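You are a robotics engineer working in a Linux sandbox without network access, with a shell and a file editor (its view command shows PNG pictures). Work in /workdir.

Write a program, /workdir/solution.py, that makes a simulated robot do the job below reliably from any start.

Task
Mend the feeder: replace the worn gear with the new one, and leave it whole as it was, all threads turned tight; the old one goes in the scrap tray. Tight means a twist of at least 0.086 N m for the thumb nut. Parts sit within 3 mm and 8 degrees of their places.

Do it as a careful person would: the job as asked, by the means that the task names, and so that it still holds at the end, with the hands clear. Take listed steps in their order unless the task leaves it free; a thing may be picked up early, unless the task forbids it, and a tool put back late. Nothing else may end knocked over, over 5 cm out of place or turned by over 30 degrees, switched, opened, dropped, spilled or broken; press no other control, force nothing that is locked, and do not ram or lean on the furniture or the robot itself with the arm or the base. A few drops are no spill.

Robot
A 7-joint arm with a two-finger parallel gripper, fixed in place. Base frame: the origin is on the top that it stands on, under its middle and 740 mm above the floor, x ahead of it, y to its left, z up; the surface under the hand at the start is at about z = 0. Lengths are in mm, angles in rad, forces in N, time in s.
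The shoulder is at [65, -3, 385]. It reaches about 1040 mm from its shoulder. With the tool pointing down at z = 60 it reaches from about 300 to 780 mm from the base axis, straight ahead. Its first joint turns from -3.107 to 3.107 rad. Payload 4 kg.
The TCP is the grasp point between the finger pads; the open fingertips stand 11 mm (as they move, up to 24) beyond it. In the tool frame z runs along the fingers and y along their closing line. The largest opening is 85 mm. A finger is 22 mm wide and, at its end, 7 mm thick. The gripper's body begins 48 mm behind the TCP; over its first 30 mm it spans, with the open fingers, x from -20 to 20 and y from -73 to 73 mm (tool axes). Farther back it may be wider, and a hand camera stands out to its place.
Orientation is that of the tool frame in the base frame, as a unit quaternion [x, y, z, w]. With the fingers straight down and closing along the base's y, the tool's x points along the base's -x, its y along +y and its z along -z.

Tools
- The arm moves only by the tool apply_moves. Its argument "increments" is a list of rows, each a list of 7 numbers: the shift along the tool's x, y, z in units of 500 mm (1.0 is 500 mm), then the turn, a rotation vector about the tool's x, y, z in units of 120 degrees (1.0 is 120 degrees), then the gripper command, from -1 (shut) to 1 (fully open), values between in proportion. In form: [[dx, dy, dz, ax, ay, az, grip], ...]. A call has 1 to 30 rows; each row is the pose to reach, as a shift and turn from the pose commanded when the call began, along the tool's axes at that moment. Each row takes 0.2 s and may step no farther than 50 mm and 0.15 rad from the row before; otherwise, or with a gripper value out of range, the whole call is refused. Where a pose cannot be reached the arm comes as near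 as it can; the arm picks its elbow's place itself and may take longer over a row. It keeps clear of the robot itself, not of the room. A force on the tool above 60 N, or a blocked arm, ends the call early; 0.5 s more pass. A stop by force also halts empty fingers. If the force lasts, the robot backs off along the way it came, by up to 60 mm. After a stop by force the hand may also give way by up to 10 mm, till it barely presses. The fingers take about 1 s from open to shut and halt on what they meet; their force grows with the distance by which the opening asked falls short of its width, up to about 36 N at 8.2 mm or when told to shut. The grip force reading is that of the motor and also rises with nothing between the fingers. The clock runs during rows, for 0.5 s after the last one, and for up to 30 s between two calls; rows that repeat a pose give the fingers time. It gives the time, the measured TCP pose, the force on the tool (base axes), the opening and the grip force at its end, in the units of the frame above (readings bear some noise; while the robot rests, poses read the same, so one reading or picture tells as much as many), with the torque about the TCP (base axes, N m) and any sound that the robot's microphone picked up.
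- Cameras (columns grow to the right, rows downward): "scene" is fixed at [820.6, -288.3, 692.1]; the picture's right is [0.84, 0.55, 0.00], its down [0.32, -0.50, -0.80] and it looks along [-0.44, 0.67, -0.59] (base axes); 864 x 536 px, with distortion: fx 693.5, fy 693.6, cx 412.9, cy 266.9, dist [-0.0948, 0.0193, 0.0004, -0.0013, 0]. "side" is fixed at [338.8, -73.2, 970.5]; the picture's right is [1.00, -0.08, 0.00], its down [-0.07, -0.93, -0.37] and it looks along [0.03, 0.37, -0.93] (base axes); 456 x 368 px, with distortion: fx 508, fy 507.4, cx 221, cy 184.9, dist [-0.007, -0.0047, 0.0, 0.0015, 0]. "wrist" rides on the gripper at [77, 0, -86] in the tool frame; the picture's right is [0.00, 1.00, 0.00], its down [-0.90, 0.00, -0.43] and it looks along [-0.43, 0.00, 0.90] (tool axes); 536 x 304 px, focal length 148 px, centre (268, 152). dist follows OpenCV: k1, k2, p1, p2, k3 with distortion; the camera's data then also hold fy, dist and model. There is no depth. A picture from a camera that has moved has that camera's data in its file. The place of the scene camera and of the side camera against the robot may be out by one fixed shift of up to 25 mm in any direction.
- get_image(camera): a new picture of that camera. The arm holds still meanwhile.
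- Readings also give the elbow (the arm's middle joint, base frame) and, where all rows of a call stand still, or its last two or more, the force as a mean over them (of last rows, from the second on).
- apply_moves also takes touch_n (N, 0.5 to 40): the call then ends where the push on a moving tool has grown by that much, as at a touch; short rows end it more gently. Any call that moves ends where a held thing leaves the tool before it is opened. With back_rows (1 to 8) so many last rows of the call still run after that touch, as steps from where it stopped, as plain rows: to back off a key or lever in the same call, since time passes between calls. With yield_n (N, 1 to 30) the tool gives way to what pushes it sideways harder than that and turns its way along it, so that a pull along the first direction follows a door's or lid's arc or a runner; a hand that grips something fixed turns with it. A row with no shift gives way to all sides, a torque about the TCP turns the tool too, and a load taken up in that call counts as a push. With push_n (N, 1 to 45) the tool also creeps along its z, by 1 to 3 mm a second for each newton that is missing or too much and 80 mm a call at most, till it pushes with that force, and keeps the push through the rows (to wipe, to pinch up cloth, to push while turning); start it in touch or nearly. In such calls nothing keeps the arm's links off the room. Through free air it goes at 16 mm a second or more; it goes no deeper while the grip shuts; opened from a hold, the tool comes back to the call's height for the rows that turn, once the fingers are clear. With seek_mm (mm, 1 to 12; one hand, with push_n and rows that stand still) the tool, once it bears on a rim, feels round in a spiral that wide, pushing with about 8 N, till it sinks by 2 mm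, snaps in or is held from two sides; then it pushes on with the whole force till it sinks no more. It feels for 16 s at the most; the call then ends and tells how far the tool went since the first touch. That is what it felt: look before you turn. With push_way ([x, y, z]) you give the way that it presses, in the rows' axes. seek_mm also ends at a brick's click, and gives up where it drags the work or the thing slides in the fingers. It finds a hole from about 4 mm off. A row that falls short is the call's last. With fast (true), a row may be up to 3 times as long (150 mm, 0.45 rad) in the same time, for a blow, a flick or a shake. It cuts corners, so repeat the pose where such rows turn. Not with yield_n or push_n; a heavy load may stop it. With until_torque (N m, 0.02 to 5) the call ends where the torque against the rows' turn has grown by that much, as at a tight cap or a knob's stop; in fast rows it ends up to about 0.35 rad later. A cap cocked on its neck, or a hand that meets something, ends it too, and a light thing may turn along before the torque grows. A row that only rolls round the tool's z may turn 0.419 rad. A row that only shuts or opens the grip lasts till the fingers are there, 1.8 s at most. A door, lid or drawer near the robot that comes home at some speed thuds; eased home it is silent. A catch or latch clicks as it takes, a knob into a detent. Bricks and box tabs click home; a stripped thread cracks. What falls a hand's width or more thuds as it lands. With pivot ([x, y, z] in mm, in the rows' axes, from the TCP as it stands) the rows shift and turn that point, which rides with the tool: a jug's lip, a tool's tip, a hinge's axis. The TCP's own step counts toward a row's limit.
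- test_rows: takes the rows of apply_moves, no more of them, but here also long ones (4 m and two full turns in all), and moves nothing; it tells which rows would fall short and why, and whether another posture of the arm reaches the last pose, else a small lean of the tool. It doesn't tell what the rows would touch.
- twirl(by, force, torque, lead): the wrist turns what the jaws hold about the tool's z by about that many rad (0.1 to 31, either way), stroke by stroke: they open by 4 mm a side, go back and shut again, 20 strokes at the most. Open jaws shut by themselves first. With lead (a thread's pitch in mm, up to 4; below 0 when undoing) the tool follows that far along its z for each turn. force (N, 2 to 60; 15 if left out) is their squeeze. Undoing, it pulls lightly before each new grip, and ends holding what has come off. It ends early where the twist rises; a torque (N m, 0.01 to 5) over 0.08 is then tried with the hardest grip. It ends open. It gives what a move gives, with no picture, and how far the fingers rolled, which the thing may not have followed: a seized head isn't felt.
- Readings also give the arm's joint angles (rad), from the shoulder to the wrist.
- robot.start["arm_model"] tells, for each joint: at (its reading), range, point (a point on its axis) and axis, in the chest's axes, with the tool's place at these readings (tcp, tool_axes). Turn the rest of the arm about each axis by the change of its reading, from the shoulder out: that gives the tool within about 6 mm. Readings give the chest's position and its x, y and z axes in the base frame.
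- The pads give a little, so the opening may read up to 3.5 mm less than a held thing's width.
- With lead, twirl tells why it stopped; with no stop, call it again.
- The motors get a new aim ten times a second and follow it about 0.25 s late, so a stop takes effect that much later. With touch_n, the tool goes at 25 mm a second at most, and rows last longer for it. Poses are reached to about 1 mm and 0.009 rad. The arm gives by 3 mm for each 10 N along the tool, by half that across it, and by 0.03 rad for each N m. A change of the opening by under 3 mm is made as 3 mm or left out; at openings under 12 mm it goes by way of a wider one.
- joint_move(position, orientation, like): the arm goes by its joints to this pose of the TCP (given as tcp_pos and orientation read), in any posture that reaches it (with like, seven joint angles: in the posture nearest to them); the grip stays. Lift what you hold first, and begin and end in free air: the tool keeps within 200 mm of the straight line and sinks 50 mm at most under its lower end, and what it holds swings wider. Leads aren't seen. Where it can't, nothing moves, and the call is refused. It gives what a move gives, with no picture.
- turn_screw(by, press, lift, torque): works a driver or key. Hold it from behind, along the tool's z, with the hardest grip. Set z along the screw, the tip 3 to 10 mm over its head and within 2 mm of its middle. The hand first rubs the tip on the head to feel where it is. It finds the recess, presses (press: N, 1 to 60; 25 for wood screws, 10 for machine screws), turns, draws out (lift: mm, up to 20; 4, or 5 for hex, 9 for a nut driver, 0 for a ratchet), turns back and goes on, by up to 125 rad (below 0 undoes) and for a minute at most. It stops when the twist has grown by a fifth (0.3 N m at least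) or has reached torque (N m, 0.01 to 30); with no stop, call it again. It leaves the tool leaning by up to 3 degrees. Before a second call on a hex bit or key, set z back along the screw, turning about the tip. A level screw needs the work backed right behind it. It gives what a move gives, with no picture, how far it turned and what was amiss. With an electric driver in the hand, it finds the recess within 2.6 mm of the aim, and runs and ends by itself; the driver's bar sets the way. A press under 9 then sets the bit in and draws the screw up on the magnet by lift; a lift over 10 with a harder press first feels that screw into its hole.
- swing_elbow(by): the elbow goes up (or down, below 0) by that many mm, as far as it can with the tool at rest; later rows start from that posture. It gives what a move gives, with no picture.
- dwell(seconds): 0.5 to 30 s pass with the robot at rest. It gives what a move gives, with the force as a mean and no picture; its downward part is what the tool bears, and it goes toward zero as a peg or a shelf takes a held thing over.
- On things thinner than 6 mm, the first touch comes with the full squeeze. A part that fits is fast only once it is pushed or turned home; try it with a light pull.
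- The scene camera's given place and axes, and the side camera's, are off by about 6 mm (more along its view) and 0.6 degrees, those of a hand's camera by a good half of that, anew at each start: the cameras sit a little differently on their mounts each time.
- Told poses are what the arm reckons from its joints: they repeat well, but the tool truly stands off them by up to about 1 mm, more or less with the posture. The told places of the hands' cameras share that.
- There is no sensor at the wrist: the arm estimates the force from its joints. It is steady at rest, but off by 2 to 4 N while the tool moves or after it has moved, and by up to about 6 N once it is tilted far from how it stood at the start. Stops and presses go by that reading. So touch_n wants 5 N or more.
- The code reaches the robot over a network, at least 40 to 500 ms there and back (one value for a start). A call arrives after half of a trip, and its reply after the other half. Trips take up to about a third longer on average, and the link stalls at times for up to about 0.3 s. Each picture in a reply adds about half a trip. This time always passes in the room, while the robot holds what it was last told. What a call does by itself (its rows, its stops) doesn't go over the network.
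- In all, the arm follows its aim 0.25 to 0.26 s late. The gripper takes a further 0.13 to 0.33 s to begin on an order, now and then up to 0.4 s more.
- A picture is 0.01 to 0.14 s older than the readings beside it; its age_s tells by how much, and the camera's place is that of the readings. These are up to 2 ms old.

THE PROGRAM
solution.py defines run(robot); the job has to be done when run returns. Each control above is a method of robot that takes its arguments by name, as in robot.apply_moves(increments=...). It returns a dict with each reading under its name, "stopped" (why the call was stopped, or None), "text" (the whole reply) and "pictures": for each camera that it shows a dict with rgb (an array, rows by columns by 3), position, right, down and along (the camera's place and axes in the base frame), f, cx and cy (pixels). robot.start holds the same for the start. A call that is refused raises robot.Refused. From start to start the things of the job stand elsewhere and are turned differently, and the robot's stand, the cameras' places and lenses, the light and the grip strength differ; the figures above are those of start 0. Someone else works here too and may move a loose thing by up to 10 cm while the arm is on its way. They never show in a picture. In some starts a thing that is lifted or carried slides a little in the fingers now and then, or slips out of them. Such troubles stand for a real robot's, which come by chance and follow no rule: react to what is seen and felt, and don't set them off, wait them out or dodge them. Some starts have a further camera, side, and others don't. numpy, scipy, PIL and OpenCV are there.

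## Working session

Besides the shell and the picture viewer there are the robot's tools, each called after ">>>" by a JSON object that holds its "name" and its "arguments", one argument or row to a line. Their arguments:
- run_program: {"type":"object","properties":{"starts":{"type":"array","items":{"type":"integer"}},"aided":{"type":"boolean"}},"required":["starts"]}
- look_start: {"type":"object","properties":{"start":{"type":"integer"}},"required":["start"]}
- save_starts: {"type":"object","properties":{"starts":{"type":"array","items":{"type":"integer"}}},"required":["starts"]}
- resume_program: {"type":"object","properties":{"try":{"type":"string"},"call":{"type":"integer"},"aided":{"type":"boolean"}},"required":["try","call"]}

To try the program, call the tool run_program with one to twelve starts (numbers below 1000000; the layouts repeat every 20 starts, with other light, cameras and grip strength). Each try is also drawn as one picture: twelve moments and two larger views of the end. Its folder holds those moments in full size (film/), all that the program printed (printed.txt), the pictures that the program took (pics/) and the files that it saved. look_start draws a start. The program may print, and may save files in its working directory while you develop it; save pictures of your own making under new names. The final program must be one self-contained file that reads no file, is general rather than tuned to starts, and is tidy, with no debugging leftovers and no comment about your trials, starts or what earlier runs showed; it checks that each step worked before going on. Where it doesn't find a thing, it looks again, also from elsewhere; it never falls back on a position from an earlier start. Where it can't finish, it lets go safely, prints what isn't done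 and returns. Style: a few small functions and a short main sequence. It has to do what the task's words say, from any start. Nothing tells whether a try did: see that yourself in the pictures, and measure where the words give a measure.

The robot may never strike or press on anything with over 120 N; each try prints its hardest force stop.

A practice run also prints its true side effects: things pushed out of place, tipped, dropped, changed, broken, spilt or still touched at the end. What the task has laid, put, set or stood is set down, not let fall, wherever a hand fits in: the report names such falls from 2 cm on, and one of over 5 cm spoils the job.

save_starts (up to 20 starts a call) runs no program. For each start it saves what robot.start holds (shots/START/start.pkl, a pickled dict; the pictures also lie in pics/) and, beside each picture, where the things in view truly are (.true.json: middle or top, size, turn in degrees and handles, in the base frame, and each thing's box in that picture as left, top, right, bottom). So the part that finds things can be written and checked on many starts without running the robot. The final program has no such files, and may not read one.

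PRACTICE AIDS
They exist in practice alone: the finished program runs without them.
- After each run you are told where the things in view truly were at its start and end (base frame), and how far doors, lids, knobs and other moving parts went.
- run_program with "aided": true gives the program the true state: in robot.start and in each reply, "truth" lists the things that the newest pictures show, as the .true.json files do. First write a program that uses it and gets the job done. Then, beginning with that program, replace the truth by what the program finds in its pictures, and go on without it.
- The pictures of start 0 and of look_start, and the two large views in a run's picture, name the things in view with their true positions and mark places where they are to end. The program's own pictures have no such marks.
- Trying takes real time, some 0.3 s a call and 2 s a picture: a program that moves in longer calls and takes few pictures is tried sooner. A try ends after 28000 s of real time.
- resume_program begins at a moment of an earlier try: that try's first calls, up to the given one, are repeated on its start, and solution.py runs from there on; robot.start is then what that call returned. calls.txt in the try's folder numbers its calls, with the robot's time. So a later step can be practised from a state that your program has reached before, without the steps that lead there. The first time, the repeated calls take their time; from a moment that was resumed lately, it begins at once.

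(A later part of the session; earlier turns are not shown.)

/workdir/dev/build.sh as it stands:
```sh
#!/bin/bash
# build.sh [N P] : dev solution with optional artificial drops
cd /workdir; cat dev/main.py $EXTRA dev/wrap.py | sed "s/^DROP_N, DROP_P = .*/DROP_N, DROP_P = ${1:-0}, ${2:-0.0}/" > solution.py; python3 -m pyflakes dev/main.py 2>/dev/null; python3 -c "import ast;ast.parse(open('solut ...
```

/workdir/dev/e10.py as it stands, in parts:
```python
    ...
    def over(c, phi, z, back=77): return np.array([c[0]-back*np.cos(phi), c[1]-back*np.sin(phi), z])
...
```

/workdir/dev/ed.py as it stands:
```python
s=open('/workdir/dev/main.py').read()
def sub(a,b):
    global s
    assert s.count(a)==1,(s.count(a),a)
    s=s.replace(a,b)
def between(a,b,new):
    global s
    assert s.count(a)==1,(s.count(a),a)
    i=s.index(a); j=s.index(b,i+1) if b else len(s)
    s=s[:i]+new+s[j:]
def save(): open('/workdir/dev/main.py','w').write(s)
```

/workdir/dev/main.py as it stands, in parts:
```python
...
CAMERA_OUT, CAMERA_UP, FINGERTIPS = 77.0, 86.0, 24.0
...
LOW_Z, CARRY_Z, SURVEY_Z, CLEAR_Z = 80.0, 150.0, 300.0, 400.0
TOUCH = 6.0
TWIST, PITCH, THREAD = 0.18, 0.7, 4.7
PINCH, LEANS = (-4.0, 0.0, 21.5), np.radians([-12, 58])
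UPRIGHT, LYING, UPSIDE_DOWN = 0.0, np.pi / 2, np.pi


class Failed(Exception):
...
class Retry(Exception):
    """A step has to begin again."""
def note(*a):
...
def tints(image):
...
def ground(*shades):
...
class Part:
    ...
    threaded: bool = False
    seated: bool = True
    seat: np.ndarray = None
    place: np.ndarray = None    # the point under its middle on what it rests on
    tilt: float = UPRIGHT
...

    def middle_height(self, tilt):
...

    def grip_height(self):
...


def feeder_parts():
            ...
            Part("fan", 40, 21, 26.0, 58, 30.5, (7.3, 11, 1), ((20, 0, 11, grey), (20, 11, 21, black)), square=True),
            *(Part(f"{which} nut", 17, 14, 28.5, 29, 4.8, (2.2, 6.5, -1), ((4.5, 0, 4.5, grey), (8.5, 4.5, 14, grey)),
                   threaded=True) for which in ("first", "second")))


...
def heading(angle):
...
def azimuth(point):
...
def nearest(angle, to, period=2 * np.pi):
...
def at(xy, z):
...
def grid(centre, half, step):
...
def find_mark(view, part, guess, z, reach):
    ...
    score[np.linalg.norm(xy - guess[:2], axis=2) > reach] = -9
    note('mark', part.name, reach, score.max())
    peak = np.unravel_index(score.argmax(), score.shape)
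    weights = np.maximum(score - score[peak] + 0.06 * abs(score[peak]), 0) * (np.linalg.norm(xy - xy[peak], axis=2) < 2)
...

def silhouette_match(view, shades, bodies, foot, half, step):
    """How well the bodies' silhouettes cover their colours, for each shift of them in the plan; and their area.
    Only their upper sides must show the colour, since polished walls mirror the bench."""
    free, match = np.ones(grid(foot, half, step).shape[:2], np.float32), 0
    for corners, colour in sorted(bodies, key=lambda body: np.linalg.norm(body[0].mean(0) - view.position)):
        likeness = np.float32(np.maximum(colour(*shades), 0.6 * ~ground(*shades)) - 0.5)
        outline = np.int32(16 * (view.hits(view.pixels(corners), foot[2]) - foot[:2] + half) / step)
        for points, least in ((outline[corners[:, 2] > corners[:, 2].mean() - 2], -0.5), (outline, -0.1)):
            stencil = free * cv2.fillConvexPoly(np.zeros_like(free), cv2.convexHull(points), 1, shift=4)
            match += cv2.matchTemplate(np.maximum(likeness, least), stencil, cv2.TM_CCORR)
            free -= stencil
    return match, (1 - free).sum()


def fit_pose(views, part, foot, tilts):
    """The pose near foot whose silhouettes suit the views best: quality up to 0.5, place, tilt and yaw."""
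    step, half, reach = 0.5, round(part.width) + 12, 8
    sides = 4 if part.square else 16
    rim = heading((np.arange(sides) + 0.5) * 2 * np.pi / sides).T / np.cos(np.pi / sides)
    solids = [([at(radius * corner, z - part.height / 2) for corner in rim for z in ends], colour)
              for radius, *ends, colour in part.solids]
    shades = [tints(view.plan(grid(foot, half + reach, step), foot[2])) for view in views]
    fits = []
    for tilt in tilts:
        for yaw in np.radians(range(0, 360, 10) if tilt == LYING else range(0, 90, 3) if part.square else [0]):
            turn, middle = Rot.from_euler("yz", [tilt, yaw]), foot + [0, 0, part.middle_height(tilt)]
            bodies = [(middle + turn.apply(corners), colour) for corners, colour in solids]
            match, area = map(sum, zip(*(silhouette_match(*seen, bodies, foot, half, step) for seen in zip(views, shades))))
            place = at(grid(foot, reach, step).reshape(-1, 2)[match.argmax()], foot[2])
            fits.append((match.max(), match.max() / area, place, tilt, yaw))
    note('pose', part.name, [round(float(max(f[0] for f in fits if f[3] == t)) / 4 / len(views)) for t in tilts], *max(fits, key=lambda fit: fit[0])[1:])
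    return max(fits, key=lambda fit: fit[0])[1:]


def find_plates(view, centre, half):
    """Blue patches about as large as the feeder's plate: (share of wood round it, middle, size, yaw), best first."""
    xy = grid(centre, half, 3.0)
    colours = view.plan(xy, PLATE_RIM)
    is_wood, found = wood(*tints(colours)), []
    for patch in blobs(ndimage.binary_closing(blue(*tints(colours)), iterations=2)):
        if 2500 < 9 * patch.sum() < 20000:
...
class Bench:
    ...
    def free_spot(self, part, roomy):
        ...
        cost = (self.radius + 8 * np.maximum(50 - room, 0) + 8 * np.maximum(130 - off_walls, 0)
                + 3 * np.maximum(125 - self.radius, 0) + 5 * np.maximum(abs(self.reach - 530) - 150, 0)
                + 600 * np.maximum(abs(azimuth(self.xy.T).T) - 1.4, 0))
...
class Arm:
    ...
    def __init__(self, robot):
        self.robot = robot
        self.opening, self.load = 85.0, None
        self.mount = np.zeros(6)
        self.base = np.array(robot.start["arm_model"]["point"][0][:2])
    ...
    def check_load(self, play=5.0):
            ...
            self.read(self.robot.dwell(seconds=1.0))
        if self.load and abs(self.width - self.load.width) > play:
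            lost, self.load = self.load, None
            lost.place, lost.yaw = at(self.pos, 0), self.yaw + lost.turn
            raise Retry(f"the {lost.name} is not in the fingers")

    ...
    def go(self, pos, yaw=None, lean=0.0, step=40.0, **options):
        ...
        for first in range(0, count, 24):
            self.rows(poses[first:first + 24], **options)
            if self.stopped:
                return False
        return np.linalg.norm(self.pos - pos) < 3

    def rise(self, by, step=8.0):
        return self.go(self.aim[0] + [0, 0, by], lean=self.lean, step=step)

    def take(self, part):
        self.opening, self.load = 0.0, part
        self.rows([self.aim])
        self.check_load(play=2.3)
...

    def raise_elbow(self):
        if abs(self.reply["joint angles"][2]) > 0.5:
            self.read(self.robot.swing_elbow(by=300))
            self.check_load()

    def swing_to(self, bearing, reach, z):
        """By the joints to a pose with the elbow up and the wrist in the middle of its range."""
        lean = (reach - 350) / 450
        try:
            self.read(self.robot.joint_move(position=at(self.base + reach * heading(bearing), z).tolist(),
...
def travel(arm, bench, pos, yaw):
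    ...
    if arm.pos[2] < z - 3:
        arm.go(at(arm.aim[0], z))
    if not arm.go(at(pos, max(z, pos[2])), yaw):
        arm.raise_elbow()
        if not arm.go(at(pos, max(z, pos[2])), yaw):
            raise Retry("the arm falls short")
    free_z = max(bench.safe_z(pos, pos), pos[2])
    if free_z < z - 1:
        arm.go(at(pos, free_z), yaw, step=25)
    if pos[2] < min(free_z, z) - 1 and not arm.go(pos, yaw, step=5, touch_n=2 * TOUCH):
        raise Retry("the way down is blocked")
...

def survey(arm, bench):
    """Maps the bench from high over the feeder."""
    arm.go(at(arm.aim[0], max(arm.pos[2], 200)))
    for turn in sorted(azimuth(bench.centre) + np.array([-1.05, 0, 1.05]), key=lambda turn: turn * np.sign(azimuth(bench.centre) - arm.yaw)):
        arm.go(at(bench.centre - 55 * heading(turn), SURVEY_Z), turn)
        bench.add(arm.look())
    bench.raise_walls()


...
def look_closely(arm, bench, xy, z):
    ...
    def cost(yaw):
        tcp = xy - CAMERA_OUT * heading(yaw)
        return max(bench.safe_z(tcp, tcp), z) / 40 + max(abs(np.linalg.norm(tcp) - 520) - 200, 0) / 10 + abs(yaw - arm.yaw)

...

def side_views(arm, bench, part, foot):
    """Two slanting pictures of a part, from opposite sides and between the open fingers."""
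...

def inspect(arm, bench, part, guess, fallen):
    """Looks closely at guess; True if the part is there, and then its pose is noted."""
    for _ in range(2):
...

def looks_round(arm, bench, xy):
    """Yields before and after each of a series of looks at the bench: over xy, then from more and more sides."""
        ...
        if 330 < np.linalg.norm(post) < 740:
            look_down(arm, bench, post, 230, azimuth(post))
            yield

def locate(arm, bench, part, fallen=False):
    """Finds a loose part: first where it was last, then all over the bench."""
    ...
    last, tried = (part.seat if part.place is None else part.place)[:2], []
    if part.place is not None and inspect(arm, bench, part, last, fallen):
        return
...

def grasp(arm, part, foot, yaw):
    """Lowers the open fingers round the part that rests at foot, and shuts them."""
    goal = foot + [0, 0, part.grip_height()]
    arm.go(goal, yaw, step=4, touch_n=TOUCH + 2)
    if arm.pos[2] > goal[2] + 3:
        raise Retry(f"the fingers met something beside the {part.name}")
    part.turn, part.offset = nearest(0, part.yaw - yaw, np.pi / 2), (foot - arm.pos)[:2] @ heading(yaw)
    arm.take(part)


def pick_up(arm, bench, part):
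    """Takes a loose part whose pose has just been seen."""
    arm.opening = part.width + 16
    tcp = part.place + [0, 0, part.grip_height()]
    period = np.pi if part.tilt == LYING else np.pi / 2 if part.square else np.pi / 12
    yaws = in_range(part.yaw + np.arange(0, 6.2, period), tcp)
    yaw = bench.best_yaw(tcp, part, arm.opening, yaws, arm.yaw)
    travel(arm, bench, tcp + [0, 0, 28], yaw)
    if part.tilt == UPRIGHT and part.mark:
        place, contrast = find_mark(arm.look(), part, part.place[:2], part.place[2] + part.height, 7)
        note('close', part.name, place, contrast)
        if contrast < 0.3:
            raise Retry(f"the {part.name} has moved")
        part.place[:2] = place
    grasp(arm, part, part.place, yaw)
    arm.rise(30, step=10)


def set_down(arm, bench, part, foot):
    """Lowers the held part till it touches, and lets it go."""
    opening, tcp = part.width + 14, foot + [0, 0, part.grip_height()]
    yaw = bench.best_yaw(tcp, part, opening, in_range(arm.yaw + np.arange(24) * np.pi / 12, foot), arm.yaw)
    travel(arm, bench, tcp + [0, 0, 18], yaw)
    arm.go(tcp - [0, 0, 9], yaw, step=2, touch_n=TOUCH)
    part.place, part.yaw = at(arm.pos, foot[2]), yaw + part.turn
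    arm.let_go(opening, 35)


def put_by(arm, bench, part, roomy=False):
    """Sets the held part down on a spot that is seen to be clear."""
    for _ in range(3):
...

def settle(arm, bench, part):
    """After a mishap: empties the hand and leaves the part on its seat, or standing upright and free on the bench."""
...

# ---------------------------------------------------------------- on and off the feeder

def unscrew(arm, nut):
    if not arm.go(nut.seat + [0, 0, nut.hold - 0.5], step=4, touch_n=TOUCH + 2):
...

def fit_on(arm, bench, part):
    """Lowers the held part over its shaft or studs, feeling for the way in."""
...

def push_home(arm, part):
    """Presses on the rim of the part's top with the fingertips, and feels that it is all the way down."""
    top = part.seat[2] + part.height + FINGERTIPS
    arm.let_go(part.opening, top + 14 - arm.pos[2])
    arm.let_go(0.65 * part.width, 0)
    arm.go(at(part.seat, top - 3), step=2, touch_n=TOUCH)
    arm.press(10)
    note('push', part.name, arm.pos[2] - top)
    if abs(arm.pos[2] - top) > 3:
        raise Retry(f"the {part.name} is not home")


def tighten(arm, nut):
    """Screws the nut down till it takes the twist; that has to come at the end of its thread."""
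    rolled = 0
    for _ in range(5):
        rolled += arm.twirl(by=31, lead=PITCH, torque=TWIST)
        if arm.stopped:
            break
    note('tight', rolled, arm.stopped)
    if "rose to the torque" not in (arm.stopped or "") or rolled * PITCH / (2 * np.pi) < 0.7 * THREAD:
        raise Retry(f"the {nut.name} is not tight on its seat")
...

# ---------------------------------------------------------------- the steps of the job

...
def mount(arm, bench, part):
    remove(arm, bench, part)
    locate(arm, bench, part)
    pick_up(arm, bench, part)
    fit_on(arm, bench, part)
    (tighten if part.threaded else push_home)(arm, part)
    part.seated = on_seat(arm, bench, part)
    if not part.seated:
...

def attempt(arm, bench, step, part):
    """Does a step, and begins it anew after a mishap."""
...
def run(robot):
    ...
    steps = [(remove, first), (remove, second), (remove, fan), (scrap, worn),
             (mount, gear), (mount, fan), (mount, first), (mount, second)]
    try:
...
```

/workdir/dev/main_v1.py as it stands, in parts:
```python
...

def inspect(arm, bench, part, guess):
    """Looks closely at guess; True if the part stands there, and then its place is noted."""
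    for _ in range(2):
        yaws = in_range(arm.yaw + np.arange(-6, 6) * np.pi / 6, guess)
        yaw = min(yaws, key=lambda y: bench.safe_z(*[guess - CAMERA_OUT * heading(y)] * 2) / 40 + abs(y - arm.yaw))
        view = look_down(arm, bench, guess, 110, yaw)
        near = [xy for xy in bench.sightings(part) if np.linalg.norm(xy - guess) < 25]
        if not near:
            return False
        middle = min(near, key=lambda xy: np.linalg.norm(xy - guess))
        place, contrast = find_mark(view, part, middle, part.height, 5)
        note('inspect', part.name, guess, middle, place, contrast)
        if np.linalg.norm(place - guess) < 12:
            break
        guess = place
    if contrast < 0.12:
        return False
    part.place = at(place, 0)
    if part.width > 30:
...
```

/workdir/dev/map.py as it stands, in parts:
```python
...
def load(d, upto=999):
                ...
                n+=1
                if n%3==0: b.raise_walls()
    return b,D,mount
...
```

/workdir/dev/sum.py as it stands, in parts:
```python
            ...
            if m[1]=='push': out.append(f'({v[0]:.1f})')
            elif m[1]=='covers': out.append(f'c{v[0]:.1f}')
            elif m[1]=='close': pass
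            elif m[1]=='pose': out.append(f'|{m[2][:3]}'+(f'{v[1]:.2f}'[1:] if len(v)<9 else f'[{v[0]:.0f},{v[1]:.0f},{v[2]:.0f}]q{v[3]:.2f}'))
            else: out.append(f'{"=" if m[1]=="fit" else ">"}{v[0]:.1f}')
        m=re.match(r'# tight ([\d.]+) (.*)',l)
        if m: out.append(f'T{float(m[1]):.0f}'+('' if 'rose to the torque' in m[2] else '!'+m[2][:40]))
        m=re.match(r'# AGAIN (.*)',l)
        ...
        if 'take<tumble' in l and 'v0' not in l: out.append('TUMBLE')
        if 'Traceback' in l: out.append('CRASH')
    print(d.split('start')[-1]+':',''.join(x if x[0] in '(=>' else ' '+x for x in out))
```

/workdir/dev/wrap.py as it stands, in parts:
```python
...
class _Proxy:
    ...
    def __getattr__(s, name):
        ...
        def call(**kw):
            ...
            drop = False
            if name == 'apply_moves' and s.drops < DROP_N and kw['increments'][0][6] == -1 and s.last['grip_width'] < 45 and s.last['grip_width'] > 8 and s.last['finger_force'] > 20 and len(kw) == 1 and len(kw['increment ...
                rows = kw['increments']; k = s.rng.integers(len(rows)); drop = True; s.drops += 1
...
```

```bash
cd /workdir && cp dev/main.py dev/main_v4.py && cat > /tmp/e.py <<'EOF'
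import sys; sys.path.insert(0,'/workdir/dev')
from ed import *
sub('''    seated: bool = True
''','''    seated: bool = True
    fell: bool = False
''')
between('''def silhouette_match(''','''def find_plates(''','''def silhouette_match(view, shades, bodies, foot, half, step):
    """How well the bodies' silhouettes cover their colours, for each shift of them in the plan; and their area.
    Only their upper sides must show the colour, since polished walls mirror the bench."""
    free, match = np.ones(grid(foot, half, step).shape[:2], np.float32), 0
    for corners, colour in sorted(bodies, key=lambda body: np.linalg.norm(body[0].mean(0) - view.position)):
        likeness = np.float32(np.maximum(colour(*shades), 0.6 * ~ground(*shades)) - 0.5)
        outline = np.int32(16 * (view.hits(view.pixels(corners), foot[2]) - foot[:2] + half) / step)
        for points, least in ((outline[corners[:, 2] > corners[:, 2].mean() - 2], -0.5), (outline, -0.1)):
            stencil = free * cv2.fillConvexPoly(np.zeros_like(free), cv2.convexHull(points), 1, shift=4)
            match += cv2.matchTemplate(np.maximum(likeness, least), stencil, cv2.TM_CCORR)
            free -= stencil
    return match * step ** 2, (1 - free).sum() * step ** 2


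def fit_pose(view, part, foot, tilt):
    """The best fit near foot of the part's silhouette at this tilt: match, match per area (up to 0.5), place and yaw."""
    step, half, reach = 0.5, round(part.width) + 12, 8
    sides = 4 if part.square else 16
    rim = heading((np.arange(sides) + 0.5) * 2 * np.pi / sides).T / np.cos(np.pi / sides)
    solids = [([at(radius * corner, z - part.height / 2) for corner in rim for z in ends], colour)
              for radius, *ends, colour in part.solids]
    shades, fits = tints(view.plan(grid(foot, half + reach, step), foot[2])), []
    for yaw in np.radians(range(0, 360, 10) if tilt == LYING else range(0, 90, 3) if part.square else [0]):
        turn, middle = Rot.from_euler("yz", [tilt, yaw]), foot + [0, 0, part.middle_height(tilt)]
        bodies = [(middle + turn.apply(corners), colour) for corners, colour in solids]
        match, area = silhouette_match(view, shades, bodies, foot, half, step)
        fits.append((match.max(), match.max() / area, at(grid(foot, reach, step).reshape(-1, 2)[match.argmax()], foot[2]), yaw))
    return max(fits, key=lambda fit: fit[0])


def see_pose(view, part, foot):
    """Place, tilt and yaw of the part near foot in a view from right above, or None if it is not there."""
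    fits = {tilt: fit_pose(view, part, foot, tilt) for tilt in (UPRIGHT, LYING, UPSIDE_DOWN)[:2 + part.square]}
    contrast = find_mark(view, part, fits[UPRIGHT][2], foot[2] + part.height, 4)[1] if part.mark else MARK
    scores = {tilt: fit[0] / part.width ** 2 + 0.4 * (contrast - MARK) * (tilt == UPRIGHT) for tilt, fit in fits.items()}
    tilt = max(scores, key=scores.get)
    _, quality, place, yaw = fits[tilt]
    note('pose', part.name, [round(float(100 * s)) for s in scores.values()], quality, place, tilt, yaw, contrast)
    found = quality > 0.1 and contrast > MARK / 3 if tilt == UPRIGHT else quality > 0.2
    return (place, tilt, yaw) if found else None


''')
sub('''UPRIGHT, LYING, UPSIDE_DOWN = 0.0, np.pi / 2, np.pi
''','''UPRIGHT, LYING, UPSIDE_DOWN = 0.0, np.pi / 2, np.pi
MARK = 0.35
''')
sub('''    note('mark', part.name, reach, score.max())
''','')
sub('''abs(self.reach - 530) - 150''','''abs(self.reach - 540) - 140''')
# arm
sub('''self.opening, self.load = 85.0, None
        self.mount''','''self.opening, self.load, self.span = 85.0, None, 0.0
        self.mount''')
sub('''abs(self.width - self.load.width) > play:
            lost, self.load = self.load, None
            lost.place, lost.yaw = at(self.pos, 0), self.yaw + lost.turn
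''','''abs(self.width - self.span) > play:
            lost, self.load = self.load, None
            lost.place, lost.yaw, lost.fell = at(self.pos, 0), self.yaw + lost.turn, True
''')
sub('''            self.rows(poses[first:first + 24], **options)
            if self.stopped:
                return False
        return np.linalg.norm(self.pos - pos) < 3
''','''            self.rows(poses[first:first + 24], **options)
            goal, turn = poses[first:first + 24][-1]
            if self.stopped or np.linalg.norm(self.pos - goal) > 3 or (turn.inv() * self.turn).magnitude() > 0.05:
                return False
        return True
''')
sub('''    def take(self, part):
        self.opening, self.load = 0.0, part
''','''    def take(self, part, endwise=False):
        self.opening, self.load, self.span = 0.0, part, part.height if endwise else part.width
''')
sub('''    def raise_elbow(self):
        if abs(self.reply["joint angles"][2]) > 0.5:
            self.read(self.robot.swing_elbow(by=300))
            self.check_load()
''','''    def raise_elbow(self):
        """Undoes a drift of the elbow to the side, and a wrist that has flipped over."""
        if abs(self.reply["joint angles"][2]) > 0.5:
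            self.read(self.robot.swing_elbow(by=300))
        if abs(self.reply["joint angles"][4]) > 2:
            self.go(at(self.pos, CLEAR_Z))
            self.swing_to(azimuth(self.pos[:2] - self.base), 420, CLEAR_Z)
        self.check_load()
''')
sub('''        arm.go(at(arm.aim[0], z))
    if not arm.go(at(pos, max(z, pos[2])), yaw):
        arm.raise_elbow()
        if not arm.go(at(pos, max(z, pos[2])), yaw):
            raise Retry("the arm falls short")
''','''        arm.go(at(arm.aim[0], z))
    for _ in range(2):
        arm.raise_elbow()
        if arm.go(at(pos, max(z, pos[2], bench.safe_z(arm.pos, pos))), yaw):
            break
    else:
        raise Retry("the arm falls short")
''')
sub('''    if free_z < z - 1:
        arm.go(at(pos, free_z), yaw, step=25)
    if pos[2] < min(free_z, z) - 1 and''','''    if free_z < arm.pos[2] - 3:
        arm.go(at(pos, free_z), yaw, step=25)
    if pos[2] < free_z - 1 and''')
sub('''        bench.add(arm.look())
    bench.raise_walls()
''','''        bench.add(arm.look())
''')
sub('''    survey(arm, bench)
    return bench''','''    survey(arm, bench)
    bench.raise_walls()
    return bench''')
sub('''max(abs(np.linalg.norm(tcp) - 520) - 200, 0) / 10''','''max(abs(np.linalg.norm(tcp - arm.base) - 515) - 165, 0) / 10''')
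between('''def side_views(''','''def looks_round(''','''def inspect(arm, bench, part, guess):
    """Looks closely at guess; True if the part is there, and then its pose is noted."""
    for _ in range(2):
        view = look_closely(arm, bench, guess, 110)
        near = [xy for xy in bench.sightings(part, 1.7) if np.linalg.norm(xy - guess) < 25]
        if not near:
            return False
        last, guess = guess, min(near, key=lambda xy: np.linalg.norm(xy - guess))
        if np.linalg.norm(guess - last) < 12:
            break
    pose = see_pose(view, part, bench.foot(guess))
    if pose:
        part.place, part.tilt, yaw = pose
        part.yaw = yaw if part.tilt == LYING else nearest(yaw, part.yaw, np.pi / 2)
    return pose is not None


''')
sub('''            look_down(arm, bench, post, 230, azimuth(post))''','''            look_closely(arm, bench, post, 230)''')
sub('''def locate(arm, bench, part, fallen=False):''','''def locate(arm, bench, part):''')
sub('''inspect(arm, bench, part, last, fallen)''','''inspect(arm, bench, part, last)''')
sub('''inspect(arm, bench, part, guess, fallen):
                return''','''inspect(arm, bench, part, guess):
                return''')
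between('''def grasp(''','''def set_down(''','''def grasp(arm, part, foot, yaw):
    """Lowers the open fingers round the part that rests at foot, and shuts them."""
    goal = foot + [0, 0, part.grip_height()]
    arm.go(goal, yaw, step=4, touch_n=TOUCH + 2)
    if arm.pos[2] > goal[2] + 3:
        raise Retry(f"the fingers met something beside the {part.name}")
    part.turn, part.offset = nearest(0, part.yaw - yaw, np.pi / 2), (foot - arm.pos)[:2] @ heading(yaw)
    arm.take(part, endwise=part.tilt == LYING and abs(np.sin(part.turn)) > 0.5)


def press_top(arm, part, foot, yaw):
    """Presses with the fingertips on the rim of the part's top; tells how much higher that is than it should be."""
    top, opening = foot[2] + part.height + FINGERTIPS, arm.opening
    arm.go(at(foot, top + 14), yaw, step=8)
    arm.let_go(0.75 * part.width, 0)
    arm.go(at(foot, top - 7), yaw, step=2, touch_n=TOUCH)
    arm.press(8)
    excess = arm.pos[2] - top
    note('push', part.name, excess)
    arm.go(at(foot, top + 14), yaw, step=8)
    arm.let_go(opening, 0)
    return excess


def close_in(arm, bench, part):
    """Finds a loose part and brings the open fingers over it; tells their yaw. A fallen nut is felt for its collar."""
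    locate(arm, bench, part)
    arm.opening = part.width + 16
    tcp = part.place + [0, 0, part.grip_height()]
    yaws = in_range(part.yaw + np.arange(0, 6.2, np.pi / 2 if part.square or part.tilt == LYING else np.pi / 12), tcp)
    yaw = bench.best_yaw(tcp, part, arm.opening, yaws, arm.yaw)
    travel(arm, bench, tcp + [0, 0, 28], yaw)
    if part.tilt == LYING:
        part.place[:2] += 5 * heading(yaw)
    elif part.tilt == UPRIGHT and part.mark:
        place, contrast = find_mark(arm.look(), part, part.place[:2], part.place[2] + part.height, 7)
        note('close', part.name, place, contrast)
        if contrast < MARK:
            raise Retry(f"the {part.name} has moved")
        part.place[:2] = place
        if part.threaded and part.fell and press_top(arm, part, part.place, yaw) < -COLLAR / 2:
            part.tilt = UPSIDE_DOWN
    return yaw


def pick_up(arm, part, yaw):
    grasp(arm, part, part.place, yaw)
    arm.rise(30, step=10)


''')
sub('''TWIST, PITCH, THREAD = 0.18, 0.7, 4.7''','''TWIST, PITCH, THREAD, COLLAR = 0.18, 0.7, 4.7, 4.5''')
sub('''((4.5, 0, 4.5, grey), (8.5, 4.5, 14, grey))''','''((4.5, 0, COLLAR, grey), (8.5, COLLAR, 14, grey))''')
between('''def settle(''','''# ---------------------------------------------------------------- on and off''','''def fetch(arm, bench, part):
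    """Takes up a loose part, upright. One that has fallen over is first taken to a roomy spot and stood up there."""
    for turns in range(6):
        yaw = close_in(arm, bench, part)
        if part.tilt == UPRIGHT:
            return pick_up(arm, part, yaw)
        if turns:
            tumble(arm, bench, part)
        else:
            pick_up(arm, part, yaw)
            put_by(arm, bench, part, roomy=True)
    raise Retry(f"the {part.name} does not stand upright")


def settle(arm, bench, part):
    """After a mishap: empties the hand and sees where the part is, on its seat or loose."""
    if arm.load:
        arm.go(at(arm.pos, max(arm.pos[2], LOW_Z, bench.safe_z(arm.pos, arm.pos))), step=8)
        put_by(arm, bench, part)
    else:
        arm.let_go(max(arm.width + 6, arm.opening) if arm.width > 3 else 20, max(5, bench.safe_z(arm.pos, arm.pos) - arm.pos[2]))
        arm.go(at(arm.pos, max(arm.pos[2], LOW_Z)))
        arm.unwind()
    by_feeder = part.place is None or np.linalg.norm(part.place[:2] - bench.centre) < 70
    part.seated = by_feeder and on_seat(arm, bench, part)
    if part.seated:
        part.tilt = UPRIGHT
    else:
        locate(arm, bench, part)


''')
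between('''def unscrew(''','''def fit_on(''','''def reach_for(arm, bench, part):
    """Brings the open fingers over a part on its seat and, if it is a nut, down round it."""
    arm.opening = part.opening
    part.yaw = azimuth(part.seat) if part.threaded else bench.yaw
    travel(arm, bench, at(part.seat, CARRY_Z - 15), part.yaw)
    if part.threaded and not arm.go(part.seat + [0, 0, part.hold - 0.5], step=4, touch_n=TOUCH + 2):
        raise Retry(f"the fingers met something beside the {part.name}")


def unscrew(arm, nut):
    for _ in range(6):
        arm.twirl(by=-31, lead=-PITCH)
        if arm.opening == 0:
            return arm.take(nut)
    raise Retry(f"the {nut.name} does not come off")


def take_off(arm, bench, part):
    """Lifts a part off its seat."""
    reach_for(arm, bench, part)
    if part.threaded:
        unscrew(arm, part)
    else:
        grasp(arm, part, part.seat, part.yaw)
    if not arm.go(at(arm.pos if part.threaded else part.seat, CARRY_Z), step=6):
        arm.let_go(part.opening, 5)
        raise Retry(f"the {part.name} is stuck")
    part.seated = False
    if part.threaded:
        arm.unwind()


''')
between('''def push_home(''','''# ---------------------------------------------------------------- the steps''','''def push_home(arm, part):
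    arm.let_go(part.opening, 5)
    if abs(press_top(arm, part, part.seat, arm.yaw)) > 2.5:
        raise Retry(f"the {part.name} is not home")


def screw_down(arm, nut, least):
    """Screws the nut down till it takes the twist, which may not come before it has gone down by least."""
    rolled = 0
    for _ in range(5):
        rolled += arm.twirl(by=31, lead=PITCH, torque=TWIST)
        if arm.stopped:
            break
    note('tight', rolled, arm.stopped)
    if "rose to the torque" not in (arm.stopped or "") or rolled * PITCH / (2 * np.pi) < least:
        raise Retry(f"the {nut.name} is not tight on its seat")
    arm.let_go(nut.opening, CARRY_Z - arm.pos[2])
    arm.unwind()


''')
sub('''        pick_up(arm, bench, part)
    set_down(arm, bench, part, locate_tray''','''        pick_up(arm, part, close_in(arm, bench, part))
    set_down(arm, bench, part, locate_tray''')
sub('''    locate(arm, bench, part)
    pick_up(arm, bench, part)
    fit_on(arm, bench, part)
    (tighten if part.threaded else push_home)(arm, part)
''','''    fetch(arm, bench, part)
    fit_on(arm, bench, part)
    if part.threaded:
        screw_down(arm, part, 0.7 * THREAD)
    else:
        push_home(arm, part)
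''')
sub('''def attempt(''','''def tighten(arm, bench, nut):
    reach_for(arm, bench, nut)
    screw_down(arm, nut, 0)


def attempt(''')
sub('''(mount, first), (mount, second)]''','''(mount, first), (mount, second), (tighten, first)]''')
save()
EOF
python3 /tmp/e.py; python3 - <<'EOF'
import re
s=open('/workdir/dev/sum.py').read()
s=s.replace("""out.append(f'|{m[2][:3]}'+(f'{v[1]:.2f}'[1:] if len(v)<9 else f'[{v[0]:.0f},{v[1]:.0f},{v[2]:.0f}]q{v[3]:.2f}'))""","""out.append(f'|{m[2][:3]}'+('' if v[-3]==0 and v[0]-v[1]>8 and v[-7]>0.25 else f'[{v[0]:.0f},{v[1]:.0f}]q{v[-7]:.2f}t{v[-3]*57.3:.0f}'))""")
s=s.replace("elif m[1]=='covers': out.append(f'c{v[0]:.1f}')","elif m[1]=='covers': out+=[f'c{v[0]:.1f}']*(0.15<v[0]<0.65)")
s=s.replace("out.append(f'T{float(m[1]):.0f}'","out.append(f'T{float(m[1]):.1f}'")
s=s.replace("        if 'Traceback' in l","        if 'swing_to<raise_elbow' in l: out.append('UNFLIP')\n        if 'out of reach' in l and 'row 1\\'' not in l: out.append('REACH')\n        if 'Traceback' in l")
open('/workdir/dev/sum.py','w').write(s)
s=open('/workdir/dev/map.py').read().replace("if n%3==0: b.raise_walls()","if n==3: b.raise_walls()")
open('/workdir/dev/map.py','w').write(s)
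EOF
dev/build.sh; grep -n "fit_pose\|pick_up(\|locate(" dev/main.py
```

```text
237:def fit_pose(view, part, foot, tilt):
255:    fits = {tilt: fit_pose(view, part, foot, tilt) for tilt in (UPRIGHT, LYING, UPSIDE_DOWN)[:2 + part.square]}
680:def locate(arm, bench, part):
744:    locate(arm, bench, part)
763:def pick_up(arm, part, yaw):
815:            return pick_up(arm, part, yaw)
819:            pick_up(arm, part, yaw)
838:        locate(arm, bench, part)
923:        pick_up(arm, part, close_in(arm, bench, part))
```

```bash
cd /workdir && cat > /tmp/e.py <<'EOF'
import sys; sys.path.insert(0,'/workdir/dev')
from ed import *
sub('''    if part.tilt == LYING:
        part.place[:2] += 5 * heading(yaw)
    elif part.tilt == UPRIGHT and part.mark:''','''    if part.tilt == UPRIGHT and part.mark:''')
sub('''    grasp(arm, part, part.place, yaw)
    arm.rise(30, step=10)''','''    """A lying part may have rolled against something, so the fingers keep to its open side, where the camera is."""
    grasp(arm, part, part.place + at(heading(yaw), 0) * 5 * (part.tilt == LYING), yaw)
    arm.rise(30, step=10)''')
sub('''    arm.opening = part.width + 16
    travel(arm, bench, at(part.place, LOW_Z), yaw)''','''    arm.opening, part.fell = part.width + 16, True
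    travel(arm, bench, at(part.place, LOW_Z), yaw)''')
save()
EOF
python3 /tmp/e.py; sed -i "s/'settle' not in chain/'settle' not in chain and 'tumble' not in chain/" dev/wrap.py; dev/build.sh 4 0.09
```

```text
(no output)
```

>>> {"name": "run_program", "arguments": {
  "starts": [20,31,34,35,22,23,29,32,37,33],
  "aided": true
}}

```text
start 20: the program ran to its end; ended at 1134 s after 239 calls; force stops 0; side effects: none; picture: runs/030_start20/film.png
truly, at the start (base frame, mm): new gear middle [573.0, 242.0, 8.0], turned 66.0 degrees; cooling fan middle [460.0, 300.0, 81.0], turned 0.0 degrees; thumb nut middle [476.0, 315.0, 98.0], turned 0.0 degrees; thumb nut middle [445.0, 284.0, 98.0], turned 0.0 degrees; scrap tray top [625.0, 380.0, 4.0], turned 165.0 degrees; leaflet middle [252.0, 514.0, 133.0], turned -6.0 degrees; scrap tray middle [625.0, 380.0, 13.0], turned 165.0 degrees
truly, at the end (base frame, mm): new gear middle [460.0, 300.0, 59.0], turned 0.0 degrees; cooling fan middle [461.0, 299.0, 80.0], turned 0.0 degrees; thumb nut middle [476.0, 315.0, 98.0], turned 176.0 degrees; thumb nut middle [445.0, 284.0, 98.0], turned 178.0 degrees; worn gear middle [625.0, 380.0, 12.0], turned -15.0 degrees; scrap tray top [625.0, 380.0, 4.0], turned 165.0 degrees; scrap tray middle [625.0, 380.0, 13.0], turned 165.0 degrees; leaflet middle [252.0, 514.0, 133.0], turned -6.0 degrees
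Again: the second nut is not in the fingers.
Again: the worn gear is not in the fingers.
Again: the fan is not in the fingers.
The feeder is mended.

start 31: the program ran to its end; ended at 1440 s after 377 calls; force stops 0; side effects: none; picture: runs/030_start31/film.png
truly, at the start (base frame, mm): new gear middle [704.0, 30.0, 8.0], turned 78.0 degrees; cooling fan middle [510.0, -100.0, 81.0], turned 0.0 degrees; thumb nut middle [525.0, -85.0, 98.0], turned 0.0 degrees; thumb nut middle [494.0, -116.0, 98.0], turned 0.0 degrees; worn gear middle [510.0, -100.0, 59.0], turned 0.0 degrees; scrap tray top [611.0, -206.0, 4.0], turned -89.0 degrees; leaflet middle [448.0, 119.0, 133.0], turned 2.0 degrees
truly, at the end (base frame, mm): new gear middle [510.0, -100.0, 59.0], turned 63.0 degrees; cooling fan middle [510.0, -100.0, 80.0], turned 0.0 degrees; thumb nut middle [525.0, -85.0, 98.0], turned 34.0 degrees; thumb nut middle [494.0, -116.0, 98.0], turned -157.0 degrees; worn gear middle [612.0, -202.0, 10.0], turned 75.0 degrees; scrap tray top [611.0, -206.0, 4.0], turned -89.0 degrees; leaflet middle [448.0, 119.0, 133.0], turned 2.0 degrees; scrap tray middle [611.0, -206.0, 13.0], turned -89.0 degrees
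Again: the first nut is not in the fingers.
Again: the first nut is not in the fingers.
Again: the worn gear is not in the fingers.
Again: the worn gear is not in the fingers.
Again: the worn gear was not found.
Again: the second nut has moved.
The feeder is mended.

start 34: the program ran to its end; ended at 1300 s after 364 calls; force stops 0; side effects: none; picture: runs/030_start34/film.png
truly, at the start (base frame, mm): new gear middle [207.0, 248.0, 8.0], turned -166.0 degrees; cooling fan middle [310.0, 250.0, 81.0], turned 0.0 degrees; thumb nut middle [326.0, 265.0, 98.0], turned 0.0 degrees; thumb nut middle [295.0, 234.0, 98.0], turned 0.0 degrees; worn gear middle [310.0, 250.0, 59.0], turned 0.0 degrees; scrap tray top [500.0, 355.0, 4.0], turned 0.0 degrees; scrap tray middle [500.0, 355.0, 13.0], turned 0.0 degrees; leaflet middle [227.0, 525.0, 133.0], turned 1.0 degrees
truly, at the end (base frame, mm): new gear middle [310.0, 250.0, 59.0], turned 30.0 degrees; cooling fan middle [310.0, 250.0, 80.0], turned -179.0 degrees; thumb nut middle [326.0, 265.0, 98.0], turned -146.0 degrees; thumb nut middle [295.0, 234.0, 98.0], turned -83.0 degrees; worn gear middle [501.0, 354.0, 12.0], turned 0.0 degrees; scrap tray top [500.0, 355.0, 4.0], turned 0.0 degrees; scrap tray middle [500.0, 355.0, 13.0], turned 0.0 degrees; leaflet middle [227.0, 525.0, 133.0], turned 1.0 degrees
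Again: the second nut is not in the fingers.
Again: the fan has moved.
Again: the second nut is not in the fingers.
Again: the second nut is not in the fingers.
The feeder is mended.

start 35: the program ran to its end; ended at 1338 s after 312 calls; force stops 0; side effects: none; picture: runs/030_start35/film.png
truly, at the start (base frame, mm): new gear middle [492.0, 353.0, 8.0], turned 31.0 degrees; cooling fan middle [460.0, 250.0, 81.0], turned 0.0 degrees; thumb nut middle [476.0, 265.0, 98.0], turned 0.0 degrees; thumb nut middle [445.0, 234.0, 98.0], turned 0.0 degrees; worn gear middle [460.0, 250.0, 59.0], turned 0.0 degrees; scrap tray top [650.0, 355.0, 4.0], turned 0.0 degrees; leaflet middle [342.0, 511.0, 133.0], turned -4.0 degrees; scrap tray middle [650.0, 355.0, 13.0], turned 0.0 degrees
truly, at the end (base frame, mm): new gear middle [460.0, 250.0, 59.0], turned 78.0 degrees; cooling fan middle [460.0, 250.0, 80.0], turned -1.0 degrees; thumb nut middle [476.0, 265.0, 98.0], turned 97.0 degrees; thumb nut middle [445.0, 234.0, 98.0], turned -106.0 degrees; worn gear middle [650.0, 354.0, 12.0], turned 0.0 degrees; scrap tray top [650.0, 355.0, 4.0], turned 0.0 degrees; scrap tray middle [650.0, 355.0, 13.0], turned 0.0 degrees; leaflet middle [342.0, 511.0, 133.0], turned -4.0 degrees
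Again: the first nut is not in the fingers.
Again: the first nut is not in the fingers.
Again: the second nut is not in the fingers.
Again: the first nut is not in the fingers.
The feeder is mended.

start 22: the program ran to its end; ended at 700 s after 204 calls; force stops 0; side effects: none; picture: runs/030_start22/film.png
truly, at the start (base frame, mm): new gear middle [124.0, 350.0, 8.0], turned -2.0 degrees; cooling fan middle [7.0, 431.0, 81.0], turned 45.0 degrees; thumb nut middle [7.0, 453.0, 98.0], turned 45.0 degrees; thumb nut middle [7.0, 409.0, 98.0], turned 45.0 degrees; scrap tray top [67.0, 640.0, 4.0], turned 45.0 degrees
truly, at the end (base frame, mm): new gear middle [124.0, 350.0, 8.0], turned -2.0 degrees; cooling fan middle [184.0, 360.0, 11.0], turned 45.0 degrees; thumb nut middle [130.0, 408.0, 7.0], turned -160.0 degrees; thumb nut middle [151.0, 477.0, 7.0], turned -130.0 degrees; worn gear middle [95.0, 674.0, 10.0], turned -30.0 degrees; scrap tray top [76.0, 627.0, 4.0], turned 60.0 degrees; scrap tray middle [76.0, 627.0, 13.0], turned 60.0 degrees
Again: the worn gear is not in the fingers.
Again: the worn gear is not in the fingers.
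Again: the worn gear is not in the fingers.
Again: the worn gear is not in the fingers.
Again: the worn gear is not in the fingers.
Again: the worn gear is not in the fingers.
Again: the worn gear is not in the fingers.
Again: the worn gear is not in the fingers.
Stopped: too many mishaps with the worn gear. Not done: scrap the worn gear, mount the new gear, mount the fan, mount the first nut, mount the second nut, tighten the first nut

start 23: the program ran to its end; ended at 1036 s after 189 calls; force stops 0; side effects: none; picture: runs/030_start23/film.png
truly, at the start (base frame, mm): new gear middle [161.0, 439.0, 8.0], turned -26.0 degrees; cooling fan middle [148.0, 573.0, 81.0], turned 45.0 degrees; thumb nut middle [148.0, 595.0, 98.0], turned 45.0 degrees; thumb nut middle [148.0, 551.0, 98.0], turned 45.0 degrees; scrap tray top [319.0, 610.0, 4.0], turned -71.0 degrees; scrap tray middle [319.0, 610.0, 13.0], turned -71.0 degrees
truly, at the end (base frame, mm): new gear middle [148.0, 573.0, 59.0], turned 0.0 degrees; cooling fan middle [148.0, 573.0, 80.0], turned 44.0 degrees; thumb nut middle [148.0, 595.0, 98.0], turned -137.0 degrees; thumb nut middle [148.0, 551.0, 98.0], turned -140.0 degrees; worn gear middle [321.0, 610.0, 12.0], turned 120.0 degrees; scrap tray top [320.0, 610.0, 4.0], turned -71.0 degrees; scrap tray middle [320.0, 610.0, 13.0], turned -71.0 degrees; leaflet middle [-137.0, 580.0, 133.0], turned 31.0 degrees
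The feeder is mended.

start 29: the program ran to its end; ended at 1231 s after 281 calls; force stops 0; side effects: none; picture: runs/030_start29/film.png
truly, at the start (base frame, mm): new gear middle [608.0, -213.0, 8.0], turned -75.0 degrees; cooling fan middle [537.0, -184.0, 81.0], turned -45.0 degrees; thumb nut middle [559.0, -184.0, 98.0], turned -45.0 degrees; thumb nut middle [516.0, -184.0, 98.0], turned -45.0 degrees; scrap tray top [746.0, -244.0, 4.0], turned -45.0 degrees; leaflet middle [549.0, 116.0, 133.0], turned -36.0 degrees
truly, at the end (base frame, mm): 
Again: the worn gear is not in the fingers.
Again: the worn gear is not in the fingers.
Again: the worn gear is not in the fingers.
Again: the worn gear is not in the fingers.
Again: the worn gear is not in the fingers.
Again: the worn gear is not in the fingers.
The feeder is mended.

start 32: the program ran to its end; ended at 1088 s after 225 calls; force stops 0; side effects: none; picture: runs/030_start32/film.png
truly, at the start (base frame, mm): new gear middle [573.0, -263.0, 8.0], turned -4.0 degrees; cooling fan middle [502.0, -78.0, 81.0], turned -45.0 degrees; thumb nut middle [524.0, -78.0, 98.0], turned -45.0 degrees; thumb nut middle [480.0, -78.0, 98.0], turned -45.0 degrees; scrap tray top [711.0, -138.0, 4.0], turned -45.0 degrees
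truly, at the end (base frame, mm): new gear middle [502.0, -78.0, 59.0], turned 2.0 degrees; cooling fan middle [503.0, -78.0, 80.0], turned -45.0 degrees; thumb nut middle [524.0, -78.0, 98.0], turned 100.0 degrees; thumb nut middle [480.0, -78.0, 98.0], turned -18.0 degrees; worn gear middle [710.0, -138.0, 12.0], turned -45.0 degrees; scrap tray top [711.0, -138.0, 4.0], turned -45.0 degrees; leaflet middle [570.0, 151.0, 133.0], turned -29.0 degrees; scrap tray middle [711.0, -138.0, 13.0], turned -45.0 degrees
Again: the new gear is not in the fingers.
Again: the fan has moved.
The feeder is mended.

start 37: the program ran to its end; ended at 1474 s after 362 calls; force stops 0; side effects: none; picture: runs/030_start37/film.png
truly, at the start (base frame, mm): new gear middle [450.0, 170.0, 8.0], turned 135.0 degrees; cooling fan middle [360.0, 200.0, 81.0], turned 0.0 degrees; thumb nut middle [376.0, 215.0, 98.0], turned 0.0 degrees; thumb nut middle [345.0, 184.0, 98.0], turned 0.0 degrees; scrap tray top [550.0, 305.0, 4.0], turned 0.0 degrees; leaflet middle [244.0, 395.0, 133.0], turned 10.0 degrees; scrap tray middle [550.0, 305.0, 13.0], turned 0.0 degrees
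truly, at the end (base frame, mm): new gear middle [360.0, 200.0, 59.0], turned 90.0 degrees; cooling fan middle [360.0, 200.0, 80.0], turned 0.0 degrees; thumb nut middle [376.0, 215.0, 98.0], turned 143.0 degrees; thumb nut middle [345.0, 184.0, 98.0], turned 173.0 degrees; worn gear middle [551.0, 305.0, 12.0], turned 0.0 degrees; scrap tray top [550.0, 305.0, 4.0], turned 0.0 degrees; leaflet middle [244.0, 395.0, 133.0], turned 10.0 degrees; scrap tray middle [550.0, 305.0, 13.0], turned 0.0 degrees
Again: the first nut is not in the fingers.
Again: the first nut is not in the fingers.
Again: the new gear is not in the fingers.
Again: the new gear has moved.
Again: the new gear is not in the fingers.
Again: the fan is not in the fingers.
The feeder is mended.

start 33: the program ran to its end; ended at 866 s after 363 calls; force stops 0; side effects: ex nut1 on the floor; picture: runs/030_start33/film.png
truly, at the start (base frame, mm): new gear middle [406.0, 344.0, 8.0], turned 89.0 degrees; cooling fan middle [410.0, 200.0, 81.0], turned 0.0 degrees; thumb nut middle [426.0, 215.0, 98.0], turned 0.0 degrees; thumb nut middle [395.0, 184.0, 98.0], turned 0.0 degrees; scrap tray top [538.0, 296.0, 4.0], turned -12.0 degrees; leaflet middle [324.0, 471.0, 133.0], turned -1.0 degrees
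truly, at the end (base frame, mm): new gear middle [406.0, 344.0, 8.0], turned 89.0 degrees; cooling fan middle [410.0, 200.0, 81.0], turned 0.0 degrees; thumb nut middle [489.0, 246.0, 7.0], turned -109.0 degrees; thumb nut middle [323.0, -1131.0, -731.0], turned -95.0 degrees; scrap tray top [538.0, 296.0, 4.0], turned -12.0 degrees; leaflet middle [324.0, 471.0, 133.0], turned -1.0 degrees; scrap tray middle [538.0, 296.0, 13.0], turned -12.0 degrees
Again: the first nut is not in the fingers.
Again: the second nut is not in the fingers.
Again: the second nut was not found.
Again: the second nut was not found.
Again: the second nut was not found.
Again: the second nut was not found.
Again: the second nut was not found.
Again: the arm falls short.
Again: the arm falls short.
Stopped: too many mishaps with the second nut. Not done: remove the second nut, remove the fan, scrap the worn gear, mount the new gear, mount the fan, mount the first nut, mount the second nut, tighten the first nut
```

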